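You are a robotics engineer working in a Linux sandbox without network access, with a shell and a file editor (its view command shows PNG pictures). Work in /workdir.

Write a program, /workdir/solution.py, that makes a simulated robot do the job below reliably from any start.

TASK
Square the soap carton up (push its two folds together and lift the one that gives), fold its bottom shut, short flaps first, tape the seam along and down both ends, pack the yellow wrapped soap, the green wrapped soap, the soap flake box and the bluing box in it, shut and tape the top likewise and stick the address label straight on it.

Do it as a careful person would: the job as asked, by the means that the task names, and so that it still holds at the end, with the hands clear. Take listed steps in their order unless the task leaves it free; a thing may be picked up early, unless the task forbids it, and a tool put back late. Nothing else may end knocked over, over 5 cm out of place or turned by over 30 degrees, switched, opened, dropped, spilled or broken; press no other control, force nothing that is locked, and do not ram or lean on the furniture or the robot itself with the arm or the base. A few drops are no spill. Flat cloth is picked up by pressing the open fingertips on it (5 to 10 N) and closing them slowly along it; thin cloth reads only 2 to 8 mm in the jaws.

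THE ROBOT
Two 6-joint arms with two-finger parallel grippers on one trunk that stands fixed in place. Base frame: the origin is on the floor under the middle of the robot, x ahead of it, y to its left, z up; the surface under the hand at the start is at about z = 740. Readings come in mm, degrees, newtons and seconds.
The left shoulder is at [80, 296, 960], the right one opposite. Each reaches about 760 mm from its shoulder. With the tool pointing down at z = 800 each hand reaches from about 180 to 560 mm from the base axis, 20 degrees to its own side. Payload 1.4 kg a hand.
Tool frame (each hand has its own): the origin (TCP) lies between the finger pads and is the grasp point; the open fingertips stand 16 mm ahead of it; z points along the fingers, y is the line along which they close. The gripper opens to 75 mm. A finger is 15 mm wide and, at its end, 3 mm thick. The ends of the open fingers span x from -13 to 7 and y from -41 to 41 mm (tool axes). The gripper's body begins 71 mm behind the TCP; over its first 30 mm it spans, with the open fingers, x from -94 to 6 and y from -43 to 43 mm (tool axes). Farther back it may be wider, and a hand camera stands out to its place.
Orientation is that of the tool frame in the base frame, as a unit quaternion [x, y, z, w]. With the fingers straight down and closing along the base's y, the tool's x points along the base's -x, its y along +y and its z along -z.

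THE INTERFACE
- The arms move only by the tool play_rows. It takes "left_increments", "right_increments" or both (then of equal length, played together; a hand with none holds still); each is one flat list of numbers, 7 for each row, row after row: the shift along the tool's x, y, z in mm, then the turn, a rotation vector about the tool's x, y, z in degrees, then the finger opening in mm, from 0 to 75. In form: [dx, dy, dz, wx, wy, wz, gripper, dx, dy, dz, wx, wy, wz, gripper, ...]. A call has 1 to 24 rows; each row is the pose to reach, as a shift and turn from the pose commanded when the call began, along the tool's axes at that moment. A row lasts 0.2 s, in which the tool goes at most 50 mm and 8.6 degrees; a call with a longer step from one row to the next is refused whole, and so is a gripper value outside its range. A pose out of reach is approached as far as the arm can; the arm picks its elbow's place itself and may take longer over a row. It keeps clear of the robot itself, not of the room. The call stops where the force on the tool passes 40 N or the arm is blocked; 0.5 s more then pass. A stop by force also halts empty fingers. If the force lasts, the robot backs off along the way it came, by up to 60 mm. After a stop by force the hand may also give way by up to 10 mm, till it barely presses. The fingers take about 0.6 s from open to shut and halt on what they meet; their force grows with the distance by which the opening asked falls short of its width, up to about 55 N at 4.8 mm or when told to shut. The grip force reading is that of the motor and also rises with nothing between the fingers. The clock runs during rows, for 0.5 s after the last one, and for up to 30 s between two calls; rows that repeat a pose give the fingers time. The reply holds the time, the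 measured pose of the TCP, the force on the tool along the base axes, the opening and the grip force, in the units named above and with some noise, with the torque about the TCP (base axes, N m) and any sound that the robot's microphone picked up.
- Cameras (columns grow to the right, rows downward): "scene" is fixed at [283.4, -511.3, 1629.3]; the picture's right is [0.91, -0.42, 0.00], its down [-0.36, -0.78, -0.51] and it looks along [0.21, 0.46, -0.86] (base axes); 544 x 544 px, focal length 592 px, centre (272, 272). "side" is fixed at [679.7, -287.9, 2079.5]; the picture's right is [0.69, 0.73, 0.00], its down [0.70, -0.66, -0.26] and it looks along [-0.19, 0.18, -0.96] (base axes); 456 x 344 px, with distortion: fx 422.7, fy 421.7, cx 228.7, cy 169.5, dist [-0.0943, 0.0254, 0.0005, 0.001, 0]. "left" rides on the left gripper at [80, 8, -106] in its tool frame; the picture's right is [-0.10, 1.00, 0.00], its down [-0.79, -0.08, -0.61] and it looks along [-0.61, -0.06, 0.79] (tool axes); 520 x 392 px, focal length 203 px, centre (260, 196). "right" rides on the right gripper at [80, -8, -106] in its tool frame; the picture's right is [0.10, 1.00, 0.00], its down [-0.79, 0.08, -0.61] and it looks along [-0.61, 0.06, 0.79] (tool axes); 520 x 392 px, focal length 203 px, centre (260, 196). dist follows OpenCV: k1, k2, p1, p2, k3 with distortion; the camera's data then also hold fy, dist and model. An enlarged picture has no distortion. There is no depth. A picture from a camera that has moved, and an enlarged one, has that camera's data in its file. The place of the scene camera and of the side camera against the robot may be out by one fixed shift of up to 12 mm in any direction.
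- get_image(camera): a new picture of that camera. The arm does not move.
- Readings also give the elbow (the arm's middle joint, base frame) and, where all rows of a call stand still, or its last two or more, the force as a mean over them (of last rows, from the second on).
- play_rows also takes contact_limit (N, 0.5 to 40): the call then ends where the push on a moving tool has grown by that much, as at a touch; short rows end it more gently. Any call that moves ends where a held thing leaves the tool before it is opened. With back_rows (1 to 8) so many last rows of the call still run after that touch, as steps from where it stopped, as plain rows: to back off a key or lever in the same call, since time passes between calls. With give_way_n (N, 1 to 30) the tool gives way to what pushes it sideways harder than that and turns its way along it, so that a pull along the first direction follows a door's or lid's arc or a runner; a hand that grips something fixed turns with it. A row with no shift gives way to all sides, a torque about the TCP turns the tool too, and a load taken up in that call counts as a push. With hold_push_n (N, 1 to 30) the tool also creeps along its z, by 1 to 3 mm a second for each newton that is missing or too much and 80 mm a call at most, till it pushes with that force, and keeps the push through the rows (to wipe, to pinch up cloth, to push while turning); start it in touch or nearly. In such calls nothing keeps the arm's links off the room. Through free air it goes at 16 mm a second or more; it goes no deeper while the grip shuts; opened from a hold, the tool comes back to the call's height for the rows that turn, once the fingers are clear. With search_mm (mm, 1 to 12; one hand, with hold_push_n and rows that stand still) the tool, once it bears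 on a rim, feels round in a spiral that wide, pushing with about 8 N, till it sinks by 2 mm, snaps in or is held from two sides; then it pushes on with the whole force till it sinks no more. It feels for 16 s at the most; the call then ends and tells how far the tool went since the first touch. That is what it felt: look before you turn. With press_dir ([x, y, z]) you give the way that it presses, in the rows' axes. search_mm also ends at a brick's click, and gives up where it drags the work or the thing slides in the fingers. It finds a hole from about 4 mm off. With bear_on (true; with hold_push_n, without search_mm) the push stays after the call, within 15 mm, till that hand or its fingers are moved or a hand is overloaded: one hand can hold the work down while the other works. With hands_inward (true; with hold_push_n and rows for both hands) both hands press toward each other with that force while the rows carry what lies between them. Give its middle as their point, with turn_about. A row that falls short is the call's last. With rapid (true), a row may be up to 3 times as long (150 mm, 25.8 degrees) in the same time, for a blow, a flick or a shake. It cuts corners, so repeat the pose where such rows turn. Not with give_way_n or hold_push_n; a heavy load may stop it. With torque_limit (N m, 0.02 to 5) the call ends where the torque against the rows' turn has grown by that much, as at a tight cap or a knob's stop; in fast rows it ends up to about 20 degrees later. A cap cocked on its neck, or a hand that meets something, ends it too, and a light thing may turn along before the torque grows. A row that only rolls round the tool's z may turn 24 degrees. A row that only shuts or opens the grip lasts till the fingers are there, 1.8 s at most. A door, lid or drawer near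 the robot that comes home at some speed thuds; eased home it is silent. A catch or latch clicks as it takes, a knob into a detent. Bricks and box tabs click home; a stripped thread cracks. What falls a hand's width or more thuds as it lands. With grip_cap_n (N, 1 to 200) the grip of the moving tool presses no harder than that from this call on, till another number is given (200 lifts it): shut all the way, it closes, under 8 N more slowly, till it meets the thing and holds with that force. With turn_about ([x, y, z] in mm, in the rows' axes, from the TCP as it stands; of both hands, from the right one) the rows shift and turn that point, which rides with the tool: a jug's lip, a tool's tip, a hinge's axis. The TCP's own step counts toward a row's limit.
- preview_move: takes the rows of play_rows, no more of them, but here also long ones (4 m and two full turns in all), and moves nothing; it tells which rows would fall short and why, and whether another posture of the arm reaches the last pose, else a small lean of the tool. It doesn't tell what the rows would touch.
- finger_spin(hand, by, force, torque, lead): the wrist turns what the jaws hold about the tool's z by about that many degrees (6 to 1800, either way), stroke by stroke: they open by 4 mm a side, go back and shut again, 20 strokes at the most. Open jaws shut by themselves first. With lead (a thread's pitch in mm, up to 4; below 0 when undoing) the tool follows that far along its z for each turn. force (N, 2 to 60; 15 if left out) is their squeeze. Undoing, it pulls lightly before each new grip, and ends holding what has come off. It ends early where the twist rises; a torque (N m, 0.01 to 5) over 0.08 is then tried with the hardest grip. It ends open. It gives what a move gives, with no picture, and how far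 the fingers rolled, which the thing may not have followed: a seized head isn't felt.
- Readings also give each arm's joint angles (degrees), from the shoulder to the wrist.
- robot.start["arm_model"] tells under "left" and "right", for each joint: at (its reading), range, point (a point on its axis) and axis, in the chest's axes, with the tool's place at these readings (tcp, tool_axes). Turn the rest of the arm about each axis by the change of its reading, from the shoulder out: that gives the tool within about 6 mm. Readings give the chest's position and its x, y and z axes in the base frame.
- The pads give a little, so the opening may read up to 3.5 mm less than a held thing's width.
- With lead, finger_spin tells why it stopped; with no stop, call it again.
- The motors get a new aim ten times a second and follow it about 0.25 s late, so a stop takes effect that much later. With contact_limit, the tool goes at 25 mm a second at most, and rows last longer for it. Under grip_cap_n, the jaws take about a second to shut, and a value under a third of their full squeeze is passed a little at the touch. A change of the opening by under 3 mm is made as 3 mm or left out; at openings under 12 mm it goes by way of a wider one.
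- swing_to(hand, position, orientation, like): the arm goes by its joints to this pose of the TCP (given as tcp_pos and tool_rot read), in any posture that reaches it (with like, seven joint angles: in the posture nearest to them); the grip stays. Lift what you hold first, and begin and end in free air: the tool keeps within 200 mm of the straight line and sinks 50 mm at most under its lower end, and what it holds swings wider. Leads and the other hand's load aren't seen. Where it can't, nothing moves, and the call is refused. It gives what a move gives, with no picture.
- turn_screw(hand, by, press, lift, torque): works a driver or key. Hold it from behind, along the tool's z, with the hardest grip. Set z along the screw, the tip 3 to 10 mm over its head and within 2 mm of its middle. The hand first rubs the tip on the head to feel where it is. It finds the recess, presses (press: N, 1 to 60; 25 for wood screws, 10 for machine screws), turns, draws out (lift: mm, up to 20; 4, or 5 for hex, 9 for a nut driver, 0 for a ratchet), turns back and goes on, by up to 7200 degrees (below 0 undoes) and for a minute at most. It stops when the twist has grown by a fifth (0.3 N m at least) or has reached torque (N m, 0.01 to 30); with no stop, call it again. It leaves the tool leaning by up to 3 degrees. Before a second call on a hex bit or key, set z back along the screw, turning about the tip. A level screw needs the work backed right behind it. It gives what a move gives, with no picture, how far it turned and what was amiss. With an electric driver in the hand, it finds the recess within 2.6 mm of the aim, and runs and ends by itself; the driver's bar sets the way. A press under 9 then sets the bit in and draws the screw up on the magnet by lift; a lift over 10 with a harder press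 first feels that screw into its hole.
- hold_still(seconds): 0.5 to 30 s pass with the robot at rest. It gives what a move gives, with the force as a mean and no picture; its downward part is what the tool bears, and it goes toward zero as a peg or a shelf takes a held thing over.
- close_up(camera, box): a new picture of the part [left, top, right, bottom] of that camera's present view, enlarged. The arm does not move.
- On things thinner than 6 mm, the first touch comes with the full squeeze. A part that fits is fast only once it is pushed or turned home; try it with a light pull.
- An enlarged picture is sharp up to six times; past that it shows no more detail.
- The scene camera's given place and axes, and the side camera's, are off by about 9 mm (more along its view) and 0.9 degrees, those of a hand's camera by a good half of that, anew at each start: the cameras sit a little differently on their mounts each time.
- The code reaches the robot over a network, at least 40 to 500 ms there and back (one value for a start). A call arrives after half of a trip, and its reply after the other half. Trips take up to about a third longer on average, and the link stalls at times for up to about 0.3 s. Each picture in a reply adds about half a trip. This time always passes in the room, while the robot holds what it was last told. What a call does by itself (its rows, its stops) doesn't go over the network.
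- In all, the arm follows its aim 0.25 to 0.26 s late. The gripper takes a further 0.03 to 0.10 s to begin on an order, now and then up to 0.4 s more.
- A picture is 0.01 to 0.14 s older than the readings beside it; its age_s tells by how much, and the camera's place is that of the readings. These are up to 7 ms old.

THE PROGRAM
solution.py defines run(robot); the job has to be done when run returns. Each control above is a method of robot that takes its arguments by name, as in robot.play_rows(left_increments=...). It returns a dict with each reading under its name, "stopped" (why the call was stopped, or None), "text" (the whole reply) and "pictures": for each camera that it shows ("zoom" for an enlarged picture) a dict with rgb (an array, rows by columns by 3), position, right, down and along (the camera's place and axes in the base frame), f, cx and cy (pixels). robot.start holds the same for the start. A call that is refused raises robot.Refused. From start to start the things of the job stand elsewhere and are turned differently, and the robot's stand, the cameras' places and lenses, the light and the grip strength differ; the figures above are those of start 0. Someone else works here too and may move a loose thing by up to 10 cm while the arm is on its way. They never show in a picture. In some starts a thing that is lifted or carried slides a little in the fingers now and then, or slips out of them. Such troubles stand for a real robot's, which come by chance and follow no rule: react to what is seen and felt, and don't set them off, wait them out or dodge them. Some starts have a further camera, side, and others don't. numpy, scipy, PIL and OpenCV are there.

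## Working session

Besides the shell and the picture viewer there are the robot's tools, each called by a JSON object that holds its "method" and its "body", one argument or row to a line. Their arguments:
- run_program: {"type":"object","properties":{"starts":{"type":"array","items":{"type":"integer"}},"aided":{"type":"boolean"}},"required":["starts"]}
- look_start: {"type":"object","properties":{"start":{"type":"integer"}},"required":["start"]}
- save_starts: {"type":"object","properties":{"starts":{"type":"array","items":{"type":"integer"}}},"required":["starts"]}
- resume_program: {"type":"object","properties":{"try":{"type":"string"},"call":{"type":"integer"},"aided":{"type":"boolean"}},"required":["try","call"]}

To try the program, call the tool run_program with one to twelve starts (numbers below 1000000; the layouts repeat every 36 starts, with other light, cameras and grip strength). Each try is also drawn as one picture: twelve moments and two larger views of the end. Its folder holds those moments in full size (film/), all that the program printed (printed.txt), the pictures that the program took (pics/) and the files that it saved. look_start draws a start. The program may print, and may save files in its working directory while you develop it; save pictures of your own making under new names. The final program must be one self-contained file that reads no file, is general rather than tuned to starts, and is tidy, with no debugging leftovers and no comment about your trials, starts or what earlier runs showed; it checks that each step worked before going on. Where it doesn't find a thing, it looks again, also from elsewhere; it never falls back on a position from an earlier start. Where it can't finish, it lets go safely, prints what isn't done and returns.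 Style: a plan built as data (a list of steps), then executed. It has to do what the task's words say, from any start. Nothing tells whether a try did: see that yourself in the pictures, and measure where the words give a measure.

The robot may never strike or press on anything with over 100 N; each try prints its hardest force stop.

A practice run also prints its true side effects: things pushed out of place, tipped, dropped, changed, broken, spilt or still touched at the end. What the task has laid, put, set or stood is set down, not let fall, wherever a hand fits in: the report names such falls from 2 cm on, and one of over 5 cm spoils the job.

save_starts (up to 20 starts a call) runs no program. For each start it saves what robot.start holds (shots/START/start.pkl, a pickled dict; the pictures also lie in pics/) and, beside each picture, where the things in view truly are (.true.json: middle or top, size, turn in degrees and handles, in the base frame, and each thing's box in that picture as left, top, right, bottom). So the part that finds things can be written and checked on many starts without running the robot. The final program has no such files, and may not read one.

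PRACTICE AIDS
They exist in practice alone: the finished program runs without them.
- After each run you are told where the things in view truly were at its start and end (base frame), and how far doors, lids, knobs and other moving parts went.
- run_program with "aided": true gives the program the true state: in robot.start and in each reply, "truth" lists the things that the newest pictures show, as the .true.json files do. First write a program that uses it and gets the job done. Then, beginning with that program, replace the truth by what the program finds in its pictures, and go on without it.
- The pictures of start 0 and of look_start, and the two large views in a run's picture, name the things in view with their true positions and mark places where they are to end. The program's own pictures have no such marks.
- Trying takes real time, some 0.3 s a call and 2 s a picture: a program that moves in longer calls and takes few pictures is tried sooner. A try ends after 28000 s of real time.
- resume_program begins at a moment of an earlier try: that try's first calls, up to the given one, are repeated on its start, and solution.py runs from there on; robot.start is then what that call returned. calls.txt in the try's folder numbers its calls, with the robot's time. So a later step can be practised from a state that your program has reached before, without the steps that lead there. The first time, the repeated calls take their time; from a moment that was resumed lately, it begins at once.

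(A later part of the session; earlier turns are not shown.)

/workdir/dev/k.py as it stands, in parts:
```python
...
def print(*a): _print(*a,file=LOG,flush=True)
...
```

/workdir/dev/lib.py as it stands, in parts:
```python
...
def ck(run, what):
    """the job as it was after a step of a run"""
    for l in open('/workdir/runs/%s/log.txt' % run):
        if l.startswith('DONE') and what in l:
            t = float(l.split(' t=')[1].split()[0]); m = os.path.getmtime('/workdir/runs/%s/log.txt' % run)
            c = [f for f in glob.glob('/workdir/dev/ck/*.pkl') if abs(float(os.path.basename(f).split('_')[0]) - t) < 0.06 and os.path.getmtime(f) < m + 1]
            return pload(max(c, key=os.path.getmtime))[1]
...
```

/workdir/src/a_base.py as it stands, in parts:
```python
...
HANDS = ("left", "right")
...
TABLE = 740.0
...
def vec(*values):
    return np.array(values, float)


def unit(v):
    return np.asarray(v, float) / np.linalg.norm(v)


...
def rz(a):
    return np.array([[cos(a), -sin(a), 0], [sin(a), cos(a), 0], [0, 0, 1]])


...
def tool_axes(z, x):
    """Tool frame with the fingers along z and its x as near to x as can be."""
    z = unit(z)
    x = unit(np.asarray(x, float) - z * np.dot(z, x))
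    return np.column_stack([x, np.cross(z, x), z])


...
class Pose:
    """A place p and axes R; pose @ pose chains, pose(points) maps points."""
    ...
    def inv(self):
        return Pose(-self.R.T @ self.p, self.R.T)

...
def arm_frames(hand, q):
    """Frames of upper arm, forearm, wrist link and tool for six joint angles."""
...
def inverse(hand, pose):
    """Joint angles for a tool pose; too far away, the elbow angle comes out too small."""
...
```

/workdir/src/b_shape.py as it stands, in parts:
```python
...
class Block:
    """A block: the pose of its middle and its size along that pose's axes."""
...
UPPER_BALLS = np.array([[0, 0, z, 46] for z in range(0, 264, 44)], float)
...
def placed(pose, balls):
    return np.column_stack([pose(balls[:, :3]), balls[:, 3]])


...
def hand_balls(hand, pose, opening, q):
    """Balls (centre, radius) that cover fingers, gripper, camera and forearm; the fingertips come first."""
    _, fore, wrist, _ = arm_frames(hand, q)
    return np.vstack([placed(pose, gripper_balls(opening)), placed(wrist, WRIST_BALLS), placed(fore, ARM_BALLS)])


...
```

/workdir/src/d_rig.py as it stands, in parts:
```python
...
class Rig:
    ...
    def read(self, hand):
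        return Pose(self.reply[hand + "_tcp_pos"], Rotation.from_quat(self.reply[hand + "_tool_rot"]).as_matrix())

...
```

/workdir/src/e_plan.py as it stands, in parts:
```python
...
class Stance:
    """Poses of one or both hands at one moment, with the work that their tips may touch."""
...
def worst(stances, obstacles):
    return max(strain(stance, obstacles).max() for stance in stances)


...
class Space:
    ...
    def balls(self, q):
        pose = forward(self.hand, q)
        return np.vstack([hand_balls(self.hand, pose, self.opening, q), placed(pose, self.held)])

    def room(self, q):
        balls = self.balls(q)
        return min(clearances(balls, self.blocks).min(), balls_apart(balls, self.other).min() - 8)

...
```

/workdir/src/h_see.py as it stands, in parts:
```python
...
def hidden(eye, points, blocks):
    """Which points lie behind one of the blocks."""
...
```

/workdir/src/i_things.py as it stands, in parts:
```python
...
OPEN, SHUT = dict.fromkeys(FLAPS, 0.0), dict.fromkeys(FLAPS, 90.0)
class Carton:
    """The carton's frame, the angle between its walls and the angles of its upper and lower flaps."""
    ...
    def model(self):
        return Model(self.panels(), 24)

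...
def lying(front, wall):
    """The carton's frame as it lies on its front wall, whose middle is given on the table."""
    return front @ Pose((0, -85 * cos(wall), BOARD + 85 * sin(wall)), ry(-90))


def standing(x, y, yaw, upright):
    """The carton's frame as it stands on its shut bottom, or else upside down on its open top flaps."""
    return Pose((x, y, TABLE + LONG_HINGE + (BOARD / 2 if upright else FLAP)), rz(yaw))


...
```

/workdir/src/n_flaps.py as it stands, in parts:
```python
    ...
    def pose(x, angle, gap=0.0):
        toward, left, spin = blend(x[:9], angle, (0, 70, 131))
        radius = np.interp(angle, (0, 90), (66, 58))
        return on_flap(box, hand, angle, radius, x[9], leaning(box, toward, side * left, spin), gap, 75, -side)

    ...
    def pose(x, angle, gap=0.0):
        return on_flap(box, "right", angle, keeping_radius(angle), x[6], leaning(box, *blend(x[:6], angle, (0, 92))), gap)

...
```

View /workdir/dev/t.png

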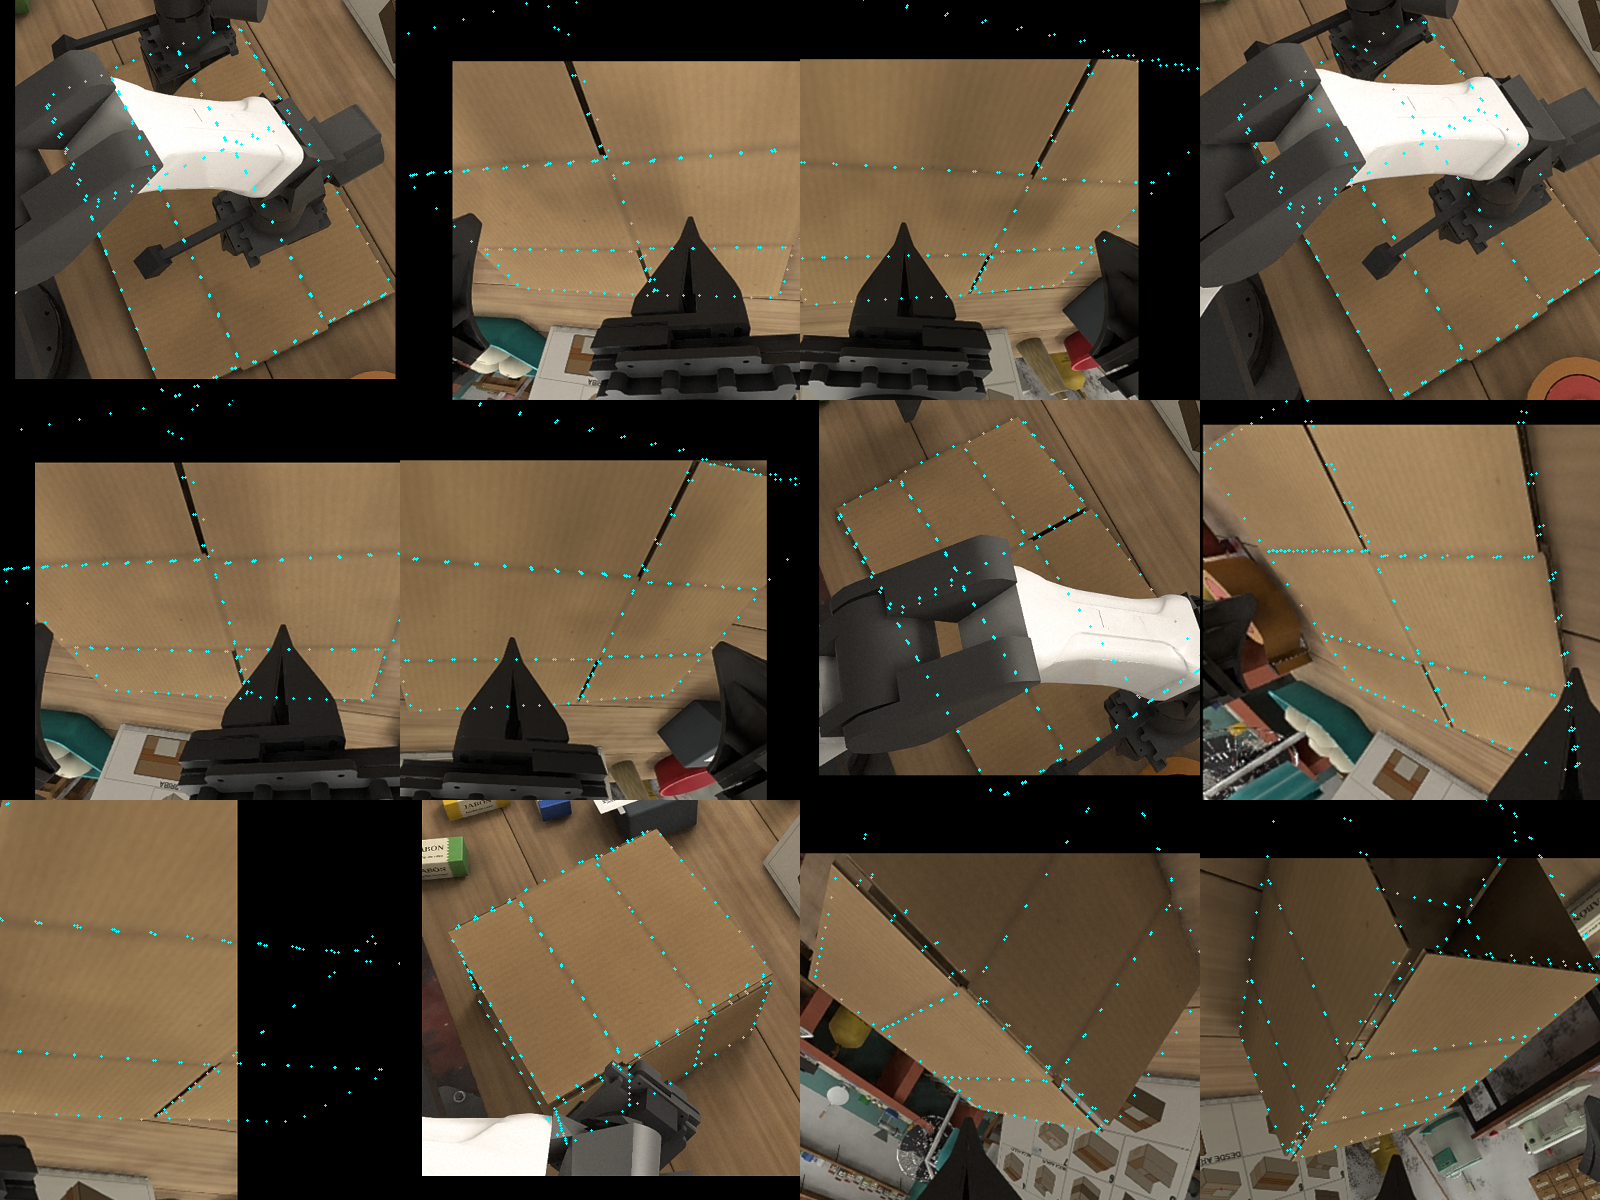

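```bash
cd /workdir && export OMP_NUM_THREADS=1 OPENBLAS_NUM_THREADS=1 && cat > dev/s1.py <<'E'
exec(open('/workdir/dev/lib.py').read())
job=ck('059_start0','square the'); rig=job.rig
cartons=[Carton(standing(420,-175,35,False)),Carton(lying(Pose((400,-170,TABLE),rz(4)),88)),Carton(standing(420,-175,35,True),lower=SHUT),Carton(lying(Pose((400,-170,TABLE),rz(4)),2),2)]
marks=[]
for c in cartons:
    M=c.model(); marks.append((c,M,M.marks[::5,:3]))
def occl(eye,pts,balls):
    d=pts-eye; L=np.linalg.norm(d,axis=1,keepdims=True); d=d/L; o=balls[:,:3]-eye; t=d@o.T; r=balls[:,3]+6
    ok=np.linalg.norm(o,axis=1)>r+25
    return (((o**2).sum(1)-t**2<r**2)&(t>0)&(t<L)&ok).any(1)
sv=[c.pose(m[~hidden(c.pose.inv()(rig.scene.pose.p),m,M.blocks)]) for c,M,m in marks]
def pose_of(x,target): return Pose(x[:3],tool_axes(unit(target+vec(0,0,x[4])-x[:3]),(-1,0,-1))@rz(x[3]))
def score(hand,x):
    P=pose_of(x,vec(420,-175,820)); q=inverse(hand,P)
    if rig.room(hand,P)<10: return -9,
    if worst([Stance({hand:P},openings={hand:75})],[Block(Pose((420,-175,880),rz(35)),(230,300,320)),Block(Pose((600,-100,790)),(800,1600,100)),Block(Pose((860,-100,900)),(400,1600,400))])>1: return -9,
    B=np.vstack([hand_balls(hand,P,0,q),placed(arm_frames(hand,q)[0],UPPER_BALLS)]); cam=P@rig.mounts[hand]
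    a=[1-occl(rig.scene.pose.p,p,B+(0,0,0,15)).mean() for p in sv]; b=[]
    for c,M,m in marks:
        p=c.pose(m[~hidden(c.pose.inv()(cam.p),m,M.blocks)]); l=cam.inv()(p); u=203*l[:,:2]/np.maximum(l[:,2:],1)
        b.append(((np.abs(u)<(255,192)).all(1)&~occl(cam.p,p,B)).sum()/len(m)*2)
    return 2*np.mean(a)+np.mean(b)-np.linalg.norm(cam.p-(420,-175,820))/1500,np.round(a,2),np.round(b,2),q
R=np.random.default_rng(0); np.set_printoptions(precision=2)
for hand in HANDS:
    c=vec(340,60,980,0,0) if hand=='left' else vec(330,-470,960,0,0)
    X=[c+R.normal(0,1,5)*(70,70,60,50,50) for _ in range(1500)]; S=sorted([(score(hand,x),x) for x in X],key=lambda s:-s[0][0])
    for s,x in S[:3]:
        for k in range(250):
            y=x+R.normal(0,1,5)*(10,10,10,8,10); t=score(hand,y)
            if t[0]>s[0]: s,x=t,y
        print(hand,x.round(),'%.2f'%s[0],*s[1:3],s[3].round(),flush=True)
    old=vec(335,40,1010,0,30) if hand=='left' else vec(310,-365,1005,0,30); print(' old',score(hand,old))
E
python3 dev/s1.py
```

```text
left [ 300.   11. 1084.  120.  -30.] 2.64 [1. 1. 1. 1.] [1.13 0.72 0.97 0.97] [ 57.  -7.  97.  53.  90. -81.]
left [ 360.  108. 1042.  -87.  102.] 2.57 [1. 1. 1. 1.] [1.03 0.7  0.88 0.93] [  5.  -0. 123.  22.  28.  79.]
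left [ 395.   52. 1092.  -99.   58.] 2.66 [1. 1. 1. 1.] [1.15 0.7  1.07 0.97] [16. 12. 85. 61. 48. 91.]
 old (np.float64(2.2519409644276482), array([1., 1., 1., 1.]), array([0.47, 0.57, 0.55, 0.52]), array([ 28.27,  -6.45, 119.6 ,  19.01,  57.97,  16.38]))
right [ 213. -328.  929.  -13.  -42.] 2.36 [1. 1. 1. 1.] [0.45 1.1  0.43 0.55] [-61. -27. 148.  72.  31. -92.]
right [ 217. -349.  925.  -13.  -70.] 2.38 [1. 1. 1. 1.] [0.43 1.13 0.43 0.62] [-60. -18. 142.  72.  35. -95.]
right [ 275. -366.  945.  -33.  -50.] 2.32 [1.   0.86 1.   0.88] [0.87 0.82 0.67 0.5 ] [ -46.   -7.  127.   71.   37. -102.]
 old (-9,)
```

```bash
cd /workdir && export OMP_NUM_THREADS=1 OPENBLAS_NUM_THREADS=1 && python3 - <<'E'
s=open('dev/s1.py').read()
s=s[:s.index('for hand in HANDS:\n    c=')]+'''
hand='right'
for c,sp in ((vec(400,-560,1000,0,0),(70,60,60,90,50)),(vec(250,-330,1000,0,0),(50,70,60,90,50))):
    X=[c+R.normal(0,1,5)*sp for _ in range(3500)]; S=sorted([(score(hand,x),x) for x in X],key=lambda s:-s[0][0])
    for s,x in S[:4]:
        for k in range(300):
            y=x+R.normal(0,1,5)*(10,10,10,8,10); t=score(hand,y)
            if t[0]>s[0]: s,x=t,y
        print(hand,x.round(),'%.2f'%s[0],*s[1:3],s[3].round(),flush=True)
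for x in [(350,40,1085,-100,30),(340,60,1080,-90,30),(350,60,1085,100,0),(330,40,1085,110,0)]: print(x,score('left',vec(*x)))
'''
open('dev/s2.py','w').write(s)
E
python3 dev/s2.py
```

```text
Traceback (most recent call last):
  File "/workdir/dev/s2.py", line 32, in <module>
    print(hand,x.round(),'%.2f'%s[0],*s[1:3],s[3].round(),flush=True)
                                             ~^^^
IndexError: tuple index out of range
```

```bash
cd /workdir && export OMP_NUM_THREADS=1 OPENBLAS_NUM_THREADS=1 && sed -i 's/,\*s\[1:3\],s\[3\].round(),flush=True)/,*s[1:],flush=True)/; s/Block(Pose((600,-100,790)),(800,1600,100))/Block(Pose((600,-100,770)),(800,1600,80))/; s/(400,-560,1000,0,0),(70,60,60,90,50)/(380,-480,980,0,0),(80,70,70,70,50)/' dev/s2.py && python3 dev/s2.py
```

```text
right [ 216. -337.  914.  -11.  -66.] 2.37 [1. 1. 1. 1.] [0.48 1.05 0.42 0.62] [-59.89 -21.69 147.87  67.01  32.57 -90.17]
right [ 278. -367.  930.  -29.  -42.] 2.34 [1.  0.9 1.  0.9] [0.8  0.9  0.57 0.52] [ -47.09   -2.11  128.39   69.75   34.01 -103.6 ]
right [ 215. -362.  919.  -23. -108.] 2.39 [1. 1. 1. 1.] [0.5  1.03 0.47 0.68] [ -60.22  -17.11  141.33   72.01   38.45 -104.57]
right [ 223. -329.  959.   96.  -26.] 2.35 [1. 1. 1. 1.] [0.45 0.9  0.48 0.63] [-66.34 -11.02 142.81  68.88  36.04   6.72]
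right [ 196. -200. 1028.  -35.  -38.] 2.44 [1. 1. 1. 1.] [0.87 0.75 0.8  0.5 ] [ 66.3  -39.46 124.96  69.74 125.78  21.13]
right [ 211. -285.  974.   53.  -82.] 2.49 [1. 1. 1. 1.] [0.83 0.82 0.7  0.67] [-44.23 -45.41 143.28  64.99  47.7    7.41]
right [ 189. -232. 1040.  -14.  -77.] 2.49 [1. 1. 1. 1.] [0.87 0.9  0.78 0.6 ] [ 42.24 -49.2  123.11  70.96 107.35  19.07]
right [ 201. -174. 1008.  -14.  -70.] 2.42 [1. 1. 1. 1.] [0.63 0.88 0.68 0.6 ] [ 64.25 -32.24 124.89  67.29 125.73  44.08]
(350, 40, 1085, -100, 30) (-9,)
(340, 60, 1080, -90, 30) (np.float64(2.4541806750853694), array([1., 1., 1., 1.]), array([0.87, 0.58, 0.8 , 0.83]), array([ 19.72,  -7.28, 108.81,  44.55,  54.98,  94.33]))
(350, 60, 1085, 100, 0) (np.float64(2.492011377739828), array([1., 1., 1., 1.]), array([0.87, 0.72, 0.78, 0.87]), array([ 34.93,  -5.99,  95.41,  54.67,  65.  , -83.11]))
(330, 40, 1085, 110, 0) (np.float64(2.4973542768220915), array([1., 1., 1., 1.]), array([0.92, 0.6 , 0.83, 0.88]), array([ 43.63,  -8.99,  99.31,  50.82,  74.63, -84.06]))
```

```bash
cd /workdir && export OMP_NUM_THREADS=1 OPENBLAS_NUM_THREADS=1 && python3 - <<'E'
s=open('dev/s1.py').read()
s=s[:s.index('for hand in HANDS:\n    c=')].replace('Block(Pose((600,-100,790)),(800,1600,100))','Block(Pose((600,-100,770)),(800,1600,80))')+'''
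for p in [(235,-335,965),(250,-340,960),(240,-310,975),(260,-360,955),(230,-360,960)]:
  for sp in (0,30,60): print(p,sp,*score('right',vec(*p,sp,-40)))
for x in [(350,60,1085,100,-20),(340,70,1085,100,-20),(370,70,1085,100,-20)]: print(x,*score('left',vec(*x)))
'''
open('dev/s2.py','w').write(s)
E
python3 dev/s2.py
```

```text
(235, -335, 965) 0 2.2133800694721564 [1.   0.86 1.   0.93] [0.47 0.93 0.48 0.47] [-49.04 -24.47 135.03  69.3   37.1  -62.28]
(235, -335, 965) 30 -9
(235, -335, 965) 60 -9
(250, -340, 960) 0 2.17618934292649 [1.   0.84 1.   0.9 ] [0.45 0.92 0.47 0.45] [-46.12 -18.79 132.8   66.34  37.23 -60.93]
(250, -340, 960) 30 -9
(250, -340, 960) 60 -9
(240, -310, 975) 0 -9
(240, -310, 975) 30 -9
(240, -310, 975) 60 2.225470196397758 [1.   0.88 1.   0.92] [0.45 0.77 0.47 0.67] [-47.87 -26.27 138.34  61.9   41.19   3.12]
(260, -360, 955) 0 2.2544016237324156 [1.   0.92 1.   0.92] [0.48 0.9  0.52 0.52] [-48.37  -7.39 126.57  71.18  36.27 -70.42]
(260, -360, 955) 30 2.2074727531080645 [1.   0.94 1.   0.9 ] [0.43 0.78 0.42 0.58] [-50.26  -1.95 125.01  69.8   36.64 -43.53]
(260, -360, 955) 60 2.1889603125177546 [1.   0.94 1.   0.9 ] [0.33 0.78 0.43 0.58] [-53.11   2.29 125.47  68.77  37.37 -18.12]
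(230, -360, 960) 0 -9
(230, -360, 960) 30 -9
(230, -360, 960) 60 -9
(350, 60, 1085, 100, -20) 2.5079926099191865 [1. 1. 1. 1.] [0.88 0.75 0.8  0.87] [ 35.56  -4.39  92.83  57.37  66.41 -82.69]
(340, 70, 1085, 100, -20) 2.510673288901117 [1. 1. 1. 1.] [0.87 0.82 0.78 0.87] [ 35.15  -8.87  97.7   55.25  66.33 -82.46]
(370, 70, 1085, 100, -20) 2.5057584281892398 [1. 1. 1. 1.] [0.88 0.75 0.73 0.93] [ 30.06  -0.01  87.95  61.84  60.45 -89.83]
```

```bash
cd /workdir && cat src/n_flaps.py src/o_tape.py src/p_label.py
```

```text
# ---------------------------------------------------------------- folding the flaps

def creasing_plan(job, hand):
    """An open hand's pose, by flap angle, as one finger folds its short flap in and the other stays outside."""
    box, side = job.carton.pose, -SIDE[hand]

    def pose(x, angle, gap=0.0):
        toward, left, spin = blend(x[:9], angle, (0, 70, 131))
        radius = np.interp(angle, (0, 90), (66, 58))
        return on_flap(box, hand, angle, radius, x[9], leaning(box, toward, side * left, spin), gap, 75, -side)

    def stances(x):
        return [Stance({hand: pose(x, angle, gap)}, carton_blocks(box, {"far": 0, "near": 0, hand: angle}, solid=False), {hand: 75})
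                for angle, gap in ((0, 20), (0, 0), (35, 0), (70, 0), (100, 0), (131, 0))]

    x, left = tune(stances, (0, 25, 0, 0, 15, 0, 0, 0, 0, -35), (15, 15, 20, 12, 12, 12, 8, 3, 3, 10), job.obstacles("carton"))
    log('  crease', hand, x, round(left, 1))  # DEV
    return functools.partial(pose, x)


def keeping_radius(angle):
    return np.interp(angle, (50, 92), (58, 25))


def keeping_plan(job):
    """The closed right hand's pose, by flap angle, as it folds its short flap and keeps it down near the hinge."""
    box = job.carton.pose

    def pose(x, angle, gap=0.0):
        return on_flap(box, "right", angle, keeping_radius(angle), x[6], leaning(box, *blend(x[:6], angle, (0, 92))), gap)

    def stances(x):
        return [Stance({"right": pose(x, angle, gap)}, carton_blocks(box, {"far": far, "near": near, "right": angle}))
                for angle, gap, far, near in ((0, 20, 0, 0), (0, 0, 0, 0), (92, 0, 43, 30), (92, 0, 72, 0))]

    x, left = tune(stances, (-10, -12, -90, 0, -22, -90, -14), (12, 4, 10, 10, 4, 10, 8), job.obstacles("carton"))
    log('  keep', x, round(left, 1))  # DEV
    return functools.partial(pose, x)


def fold_short_flaps(job):
    """Each flap is pinched against its wall, so that it stays down; over the goods, the right one is held down instead."""
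    rig, creasing = job.rig, ["left"] if job.packed else list(HANDS)

    def plan():
        poses = {h: creasing_plan(job, h) if h in creasing else keeping_plan(job) for h in HANDS}
        return {h: poses[h](0, 20) for h in HANDS}, poses

    poses = approach(job, plan, {h: 75 * (h in creasing) for h in HANDS})
    box = job.carton.pose

    def push(hand, angle):
        if hand in creasing:
            return pushing(hand, poses[hand](angle), flap_push(box, hand, angle, 60), vec(0, SIDE[hand] * 39, 14))
        firmly, angle = np.interp(angle, (80, 110), (1, 1.25)), min(angle, 92)
        return pushing(hand, poses[hand](angle), firmly * flap_push(box, hand, angle, keeping_radius(angle)))

    rig.follow({h: [push(h, angle) for angle in np.linspace(0, 131, 14)] for h in HANDS}, step=20, rest=1)
    dev_note(job, '131')  # DEV
    rig.follow({h: [poses[h](131)] for h in creasing}, dict.fromkeys(creasing, 0), rest=6, may_stop=True)
    rig.wait(3)
    dev_note(job, 'pinched')  # DEV
    rig.follow({h: [poses[h](131)] for h in creasing}, dict.fromkeys(creasing, 75), rest=2, may_stop=True)
    rig.follow({h: [poses[h](angle) for angle in (115, 100, 85, 70)] + [poses[h](70).backed(70)] for h in creasing}, step=25)
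    job.carton.upper.update(left=88.0, right=88.0)
    job.keeping = None if len(creasing) == 2 else poses["right"](90)
    stand_back(job, creasing)
    see_carton(job, *HANDS)
    if min(job.carton.upper[h] for h in HANDS) < 80:
        raise Trouble("a short flap has sprung back")


def flap_grip(box, flap, angle, x):
    """The left hand on the left end of a long flap."""
    tilt, radius, along = x
    frame, side = flap_frame(box, flap, angle), box.R[:, 1]
    return Pose(frame((0, 0, radius)) + along * side, tool_axes(-side * cos(tilt) - frame.R[:, 2] * sin(tilt), -frame.R[:, 2]))


def fold_long_flap(job, flap):
    """The left hand rolls it most of the way down and lets it spring back to about half."""
    rig = job.rig

    def plan():
        box, start = job.carton.pose, job.carton.upper[flap]
        others = carton_blocks(box, {f: angle for f, angle in job.carton.upper.items() if f != flap})

        def stances(x):
            return [Stance({"left": flap_grip(box, flap, angle, x).backed(back)}, others, {"left": opening})
                    for angle, back, opening in ((start, 50, 30), (start, 0, 30), (35, 0, 4), (72, 0, 4), (45, 60, 25))]

        x, left = tune(stances, (20, 62, 96), (15, 3, 2), job.obstacles("carton"))
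        log('  grip', flap, x, round(left, 1))  # DEV
        return {"left": flap_grip(box, flap, start, x).backed(50)}, x

    x = approach(job, plan, {"left": 32}, flap)
    box, start = job.carton.pose, job.carton.upper[flap]
    rig.go("left", flap_grip(box, flap, start, x), step=15, rest=1)
    rig.settle("left", flap_grip(box, flap, start, x), tries=1)
    rig.set_grip("left", 0)
    if not 1 < rig.opening("left") < 6:
        raise Trouble(f"the fingers missed the {flap} flap")

    def wound(angle, twist=3.0):
        pose = pushing("left", flap_grip(box, flap, angle, x), -3.5 * UP)
        return Pose(pose.p, turn(-twist * flap_frame(box, flap, 0).R[:, 1]) @ pose.R)

    rig.go("left", wound(start, 0), *[wound(angle) for angle in np.linspace(start + 7, max(start + 7, 32), 5)], step=15, rest=1)
    dev_note(job, '35')  # DEV
    if job.keeping and flap == "near":
        rig.go("right", job.keeping, job.keeping.backed(110), step=20)
        job.keeping = None
    rig.go("left", *[wound(angle) for angle in np.linspace(40, 72, 5)], step=15, rest=2)
    rig.wait(3)
    dev_note(job, '72')  # DEV
    rig.go("left", flap_grip(box, flap, 60, x), flap_grip(box, flap, 45, x), step=15, spin=8)
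    rig.set_grip("left", 25, rest=2, may_stop=True)
    rig.go("left", flap_grip(box, flap, 45, x).backed(75), step=20)
    job.carton.upper[flap] = 42.0
    see_carton(job, flap)
    if job.carton.upper[flap] < 30:
        raise Trouble(f"the {flap} flap has sprung back")


def straddle(box, x, height):
    """The open left hand across the seam, a fingertip over each long flap."""
    axes = leaning(box, 0, x[1], -90)
    return Pose(box((0, x[0], LONG_HINGE + BOARD / 2 + height)) - axes @ vec(-5, 0, 15), axes)


def press_flaps_shut(job):
    """Presses both long flaps flat with the left hand and keeps them so; gives that hand's pose."""
    rig = job.rig

    def plan():
        box = job.carton.pose

        def stances(x):
            return [Stance({"left": straddle(box, x, 85)}, openings={"left": 75}),
                    Stance({"left": straddle(box, x, 0)}, carton_blocks(box, SHUT), {"left": 55})]

        x = tune(stances, (80, 38), (5, 10), job.obstacles("carton"))[0]
        return {"left": straddle(box, x, 90)}, x

    x = approach(job, plan, {"left": 75})
    box = job.carton.pose
    rig.go("left", straddle(box, x, 55), pushing("left", straddle(box, x, 30), -4 * UP), step=15, rest=1)
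    rig.go("left", pushing("left", straddle(box, x, 0), -12 * UP), grip=55, step=10, rest=3)
    st(rig, 'pressed')  # DEV
    if box.inv()(rig.pose("left")((-5, 0, 15)))[2] > LONG_HINGE + 14:
        raise Trouble("the long flaps do not go down")
    job.carton.upper, job.pressing = dict(SHUT), True
    see_carton(job)
    return straddle(box, x, 0)

# ---------------------------------------------------------------- taping

FOR_TAPING = gun_grasp(178, 10, True)


def gun_strain(job, gun, grasp):
    lifted = gun.shifted(55 * UP)
    return worst([Stance({"right": p}, openings={"right": 52}) for p in (gun @ grasp, (gun @ grasp).backed(70), lifted @ grasp)],
                 job.obstacles("gun"))


def bearing(job, gun, force=(0, 0, 0)):
    """The pose to command so that the held gun stands at a pose, its roller pushing with a force."""
    grasp = job.holding["right"][1]
    pose = pushing("right", gun @ grasp, GUN_WEIGHT * UP, grasp.inv()(GUN_MIDDLE))
    return pushing("right", pose, force, grasp.inv().p)


def rolled(gun, roll):
    """The gun turned about its handle, and how high it then has to be lifted to rest on its edge."""
    return gun @ Pose((0, HANDLE_Y, 0), rx(roll)) @ Pose((0, -HANDLE_Y, 0)), 82 * abs(sin(roll)) * UP


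def find_gun_again(job):
    """Whether the gun is still about where it was."""
    expected = job.gun
    pose = see_close(job, gun_model(), expected @ Pose(ROLL), 380, "right")
    job.gun = pose @ Pose(-ROLL) if pose else search(job, find_gun, "tape gun")
    return pose and np.dot(job.gun.gap(expected), (1, 2)) < 25


def take_gun(job, grasp, roll=0.0):
    rig = job.rig
    job.travel({"right": (rolled(job.gun, roll)[0] @ grasp).backed(70)}, {"right": 52}, rest=2)
    if not find_gun_again(job):
        raise Trouble("the tape gun has been moved")
    gun, lift = rolled(job.gun, roll)
    close_in(rig, "right", gun @ grasp, 42)
    along, _, height = gun.inv()(rig.pose("right").p)
    rig.set_grip("right", 30, rest=1, grip_cap_n=200)
    rig.go("right", rig.aim["right"].shifted(lift / 2), grip=0, rest=4)
    if not 17 < rig.opening("right") < 29:
        raise Trouble("the fingers missed the tape gun's handle")
    job.take_up("right", "gun", Pose((along, HANDLE_Y, height), grasp.R), GUN_BALLS)


def release_gun(job, gun, roll=0.0):
    rig, pose = job.rig, rolled(gun, roll)[0] @ job.holding["right"][1]
    rig.go("right", pose.shifted(rolled(gun, roll)[1] / 2 - UP), step=10, rest=1)
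    rig.set_grip("right", 52, may_stop=True)
    job.let_be("right", gun)
    rig.go("right", pose.backed(75), step=25)


def lay_gun(job, gun):
    job.travel({"right": bearing(job, gun.shifted(50 * UP))})
    job.rig.go("right", bearing(job, gun.shifted(8 * UP)), step=12)
    release_gun(job, gun)


def shift_gun(job, goal, slack=0.0):
    """Slides the gun to the goal, give or take the slack; where it lies far out, the hand leans and tips it."""
    middle = Pose(GUN_MIDDLE)

    def eased(x):
        dx, dy, yaw = slack * np.tanh(x[4:])
        return goal @ middle @ Pose((dx, dy, 0), rz(0.75 * yaw)) @ middle.inv()

    def stances(x):
        return [Stance({"right": (rolled(gun, roll)[0] @ gun_grasp(*x[:2], False)).backed(back)}, openings={"right": 52})
                for gun, roll in ((job.gun, x[2]), (eased(x), x[3])) for back in (0, 70)]

    x, left = tune(stances, (232, 10, 0, 0, 0, 0, 0), (5, 12, 4, 2, 0.5, 0.5, 0.5), job.obstacles("gun"))
    log('  shift gun', x, round(left, 1), np.array(job.gun.gap(goal)))  # DEV
    take_gun(job, gun_grasp(*x[:2], False), x[2])
    first, last = (Pose.shifted(*rolled(gun, roll)) @ middle for gun, roll in ((job.gun, x[2]), (eased(x), x[3])))
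    way = [first.towards(last, k) @ middle.inv() @ job.holding["right"][1] for k in np.linspace(0, 1, 6)]
    job.rig.go("right", *[pose.shifted(3 * UP) for pose in way], step=15, spin=6, rest=1)
    job.rig.settle("right", way[-1].shifted(UP), within=3, tries=2)
    release_gun(job, eased(x), x[3])


def handy_gun_pose(job, near):
    """The nearest pose in which the gun lies free and can be held as taping needs."""
    middle, others, best = Pose(GUN_MIDDLE), job.obstacles("gun") + working_zone(job.work), (np.inf, None)
    changes = itertools.product(range(-140, 41, 20), range(-60, 161, 20), range(-12, 67, 6))
    for cost, x, y, yaw in sorted((math.hypot(x, y) / 25 + abs(yaw) / 12, x, y, yaw) for x, y, yaw in changes):
        if cost > best[0]:
            break
        gun = (near @ middle @ Pose(R=rz(yaw))).shifted((x, y, 0)) @ middle.inv()
        if job.rig.room("right", gun @ FOR_TAPING) < 0 or not job.table.holds(gun([ROLL, (-225, HANDLE_Y, 0)]), 10).all():
            continue
        crowded = max(0, 15 - clearances(placed(gun, GUN_BALLS), others).min())
        best = min(best, (cost + gun_strain(job, gun, FOR_TAPING) + crowded, gun), key=lambda option: option[0])
    if not best[1]:
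        raise Trouble("no place to take the tape gun from")
    return best[1]


def ready_gun(job):
    for _ in range(3):
        if gun_strain(job, job.gun, FOR_TAPING) < 10:
            return
        shift_gun(job, handy_gun_pose(job, job.gun))
        find_gun_again(job)
    raise Trouble("the tape gun does not come to lie within reach")


def return_gun(job):
    for attempt in range(3):
        find_gun_again(job)
        far, turned = (job.gun @ Pose(GUN_MIDDLE)).gap(job.gun_home @ Pose(GUN_MIDDLE))
        log('  gun from home', round(far), round(turned))  # DEV
        if far < (38 if attempt else 25) and turned < (23 if attempt else 15):
            return
        shift_gun(job, job.gun_home, 22 / (1 + attempt / 2))
    raise Trouble("the tape gun is not back in its place")


def far_hold(box, x, gap=0.0):
    """The closed left hand on the far flap, out of the gun's way."""
    return touching(leaning(box, *x[1:]), box((66, 105 * np.tanh(x[0] / 105), LONG_HINGE + BOARD / 2)), UP, gap)


def far_hold_plan(job):
    box = job.carton.pose
    guns = [gun_at(box, *place) for place in ((40, 12, 85), (123, 12, 46), (136, -56, 42), (165, -30, 46))]

    def stances(x):
        return [Stance({"left": far_hold(box, x), "right": gun @ FOR_TAPING}, carton_blocks(box, SHUT), {"right": 22},
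                       placed(gun, GUN_BALLS)) for gun in guns]

    x, left = tune(stances, (60, 40, 40, -60), (60, 25, 25, 40), job.obstacles("carton", "gun"))
    log('  far hold', x, round(left, 1))  # DEV
    return functools.partial(far_hold, box, x)


def run_tape(job, across, hold):
    """Rolls the tape up the right end, along the seam and down the left end, and cuts it.
    The left hand keeps the flaps down: across the seam at first, then on the far flap."""
    rig, box, top, steep, low = job.rig, job.carton.pose, -3.0, 86, 42

    def gun(along, height, rise, push=0.0, press=0.0):
        return bearing(job, gun_at(box, along, top + height, rise), box.R @ vec(0, push, -press))

    def roller():
        return (box.inv() @ rig.pose("right") @ job.holding["right"][1].inv()).p - (0, 0, LONG_HINGE + BOARD / 2)

    def holding(pose, push, press):
        return pushing("left", pose, box.R @ vec(0, push, -press))

    job.travel({"right": gun(-165, -45, steep)}, rest=1)
    dev_gun(job, 'ready')  # DEV
    rig.heard.clear()
    rig.go("right", gun(-160, -54, steep), gun(-140, -54, steep), step=15)
    rig.both([{"right": gun(-135, -54, steep, 6), "left": holding(across, -2.5, 12)}], step=10, rest=1)
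    right_end = roller()[1]
    dev_gun(job, 'wall')  # DEV
    rig.go("right", gun(right_end, -18, steep, 6), step=10)
    rig.go("right", gun(right_end, 18, steep, 4.5), step=5)
    dev_gun(job, 'over')  # DEV
    rig.both([{"right": gun(right_end + 23, 24, steep), "left": holding(across, 0, 12)}], step=10)
    rig.go("right", gun(right_end + 25, 12, steep, 0.5, 5), step=8)
    dev_gun(job, 'down')  # DEV
    rig.go("right", gun(-25, 12, 90, 0.5, 5), step=14)
    top += roller()[2] - ROLLER
    dev_gun(job, 'mid')  # DEV
    rig.go("left", across.shifted(25 * UP), step=25)
    job.travel({"left": hold(25)}, {"left": 0})
    rig.go("left", hold(), holding(hold(), 0, 9), step=12, rest=1)
    rig.go("right", gun(40, 12, 85, 0.5, 5), gun(112, 12, 48, 0.5, 5), step=14)
    dev_gun(job, 'end')  # DEV
    left_end = right_end + 2 * (HALF_LENGTH + BOARD / 2 + ROLLER) - 1
    rig.go("right", gun(left_end + 2, 12, low, 0.5, 4), step=5)
    dev_gun(job, 'drop')  # DEV
    rig.go("right", gun(left_end + 3, -7, low), step=8)
    rig.both([{"right": gun(left_end, -7, low, -5.5), "left": holding(hold(), 2, 9)}], step=8, rest=1)
    dev_gun(job, 'wall2')  # DEV
    rig.go("right", gun(left_end, -60, low, -5.5), step=10, rest=1)
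    dev_gun(job, 'bottom')  # DEV
    whole = "rip" in rig.heard and "snap" not in rig.heard
    rig.both([{"right": gun(left_end + 14, -56, low), "left": holding(hold(), 0, 9)}], step=15)
    rig.go("left", hold(20), hold(20).shifted(box.R @ vec(45, 0, 45)), step=25)
    rig.go("right", gun(left_end + 45, 20, 52), gun(165, 65, 80), gun(60, 70, 90), step=25)
    dev_gun(job, 'cut')  # DEV
    return whole and "snap" in rig.heard


def tape(job):
    ready_gun(job)
    across, hold = press_flaps_shut(job), far_hold_plan(job)
    take_gun(job, FOR_TAPING)
    rest = job.gun
    job.rig.go("right", bearing(job, rest.shifted(60 * UP)), step=20)
    taped = run_tape(job, across, hold)
    job.pressing = False
    lay_gun(job, rest)
    stand_back(job)
    see_carton(job, "far", "near")
    if not taped or min(job.carton.upper["far"], job.carton.upper["near"]) < 82:
        raise Trouble("the tape does not run the whole way")
    job.carton.upper = dict(SHUT)

# ---------------------------------------------------------------- the label

LABEL_PLACE = Pose((-40, 5, LONG_HINGE + BOARD / 2), rz(-90))


def label_grasp(tilt, depth=16):
    """The left hand on the label's free end, in the label's frame."""
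    axes = tool_axes((cos(tilt), 0, -sin(tilt)), (0, 1, 0))
    return Pose(vec(depth - LABEL[0] / 2, 0, 0) - axes @ vec(0, 0, 16), axes)


def take_label(job):
    rig, grasp = job.rig, label_grasp(25)
    for _ in range(3):
        expected = job.feeder
        job.travel({"left": expected @ Pose((-55, 0, 18)) @ grasp}, {"left": 22}, rest=2)
        pose = see_close(job, label_model(), expected, 180, "left")
        job.feeder = pose or search(job, find_label, "label")
        if pose and np.dot(pose.gap(expected), (1, 1)) < 18:
            break
    else:
        raise Trouble("the label does not stay in place")
    for back, step in ((25, 15), (0, 8)):
        pose = job.feeder @ Pose((-back, 0, 0)) @ grasp
        rig.go("left", pose, step=step, rest=1)
        rig.settle("left", pose)
    rig.set_grip("left", 0, rest=4, grip_cap_n=200)
    st(rig, 'label grip')  # DEV
    offset = job.feeder.inv()(rig.pose("left").p) - grasp.p
    rig.go("left", *[job.feeder @ Pose((-back, 0, up)) @ grasp for back, up in ((10, 10), (25, 25), (40, 45), (50, 80))], step=8)
    st(rig, 'label off')  # DEV
    if rig.opening("left") < 0.15:
        raise Trouble("the fingers missed the label")
    balls = np.array([(x, y, (-57 - x) / 3, 14) for x in (-20, 15, 48) for y in (-26, 0, 26)])
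    job.take_up("left", "label", grasp.shifted(offset * (1, 1, 0)), balls)


def stick_label(job):
    """The left hand lays the label's far end on the carton, the right presses it on, and then all of it."""
    rig = job.rig
    if "left" not in job.holding:
        take_label(job)
    offset = Pose(job.holding["left"][1].p - label_grasp(25).p)

    def laying(tilt, forth, up):
        return job.carton.pose @ LABEL_PLACE @ Pose((forth, 0, up)) @ offset @ label_grasp(tilt)

    def finger(along, gap=0.0, across=0.0):
        box = job.carton.pose
        return touching(leaning(box, -25, -22, -60), (box @ LABEL_PLACE)((along, across, 0)), UP, gap)

    def press(along, across=0.0):
        rig.go("right", finger(along, 20, across), finger(along, 0, across),
               pushing("right", finger(along, 0, across), -6 * UP), step=13, rest=2)

    approach(job, lambda: ({"left": laying(10, 8, 85), "right": finger(110, 60)}, None), {"right": 0})
    rig.go("left", laying(10, 8, 62), step=12, rest=1)
    rig.settle("left", laying(10, 8, 62), within=1)
    lag = Pose(rig.aim["left"].p - rig.pose("left").p)
    rig.go("left", *[lag @ laying(*place) for place in ((10, 7, 38), (20, 3, 22), (30, 0, 6))], step=7, rest=1)
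    press(42)
    rig.set_grip("left", 14, rest=2, may_stop=True)
    job.let_be("left", None)
    rig.go("left", laying(30, -15, 6), step=5)
    rig.go("left", laying(30, -40, 8), laying(30, -75, 45), step=15)
    for along in (14, -14, -43):
        rig.go("right", rig.pose("right").shifted(10 * UP), step=14)
        press(along)
    rig.go("right", finger(-43, 30), finger(20, 80), step=20)


def check_label(job):
    stand_back(job)
    see_carton(job)
    goal = job.carton.pose @ LABEL_PLACE
    model = Model([Block(Pose(), LABEL)], 10)
    model.add_spots("white", 1.0, np.linspace(-50, 50, 8), (-33, 33), [0.2])
    pose, match = best_fit(job.rig.look_at(goal.p, 260), model, [goal], 140, 32, 30)
    log('label on carton', goal.inv()(pose.p), goal.gap(pose), match)  # DEV
    if match < THING_MATCH or goal.gap(pose)[1] > 8:
        raise Trouble("the label does not lie straight on the carton")
```

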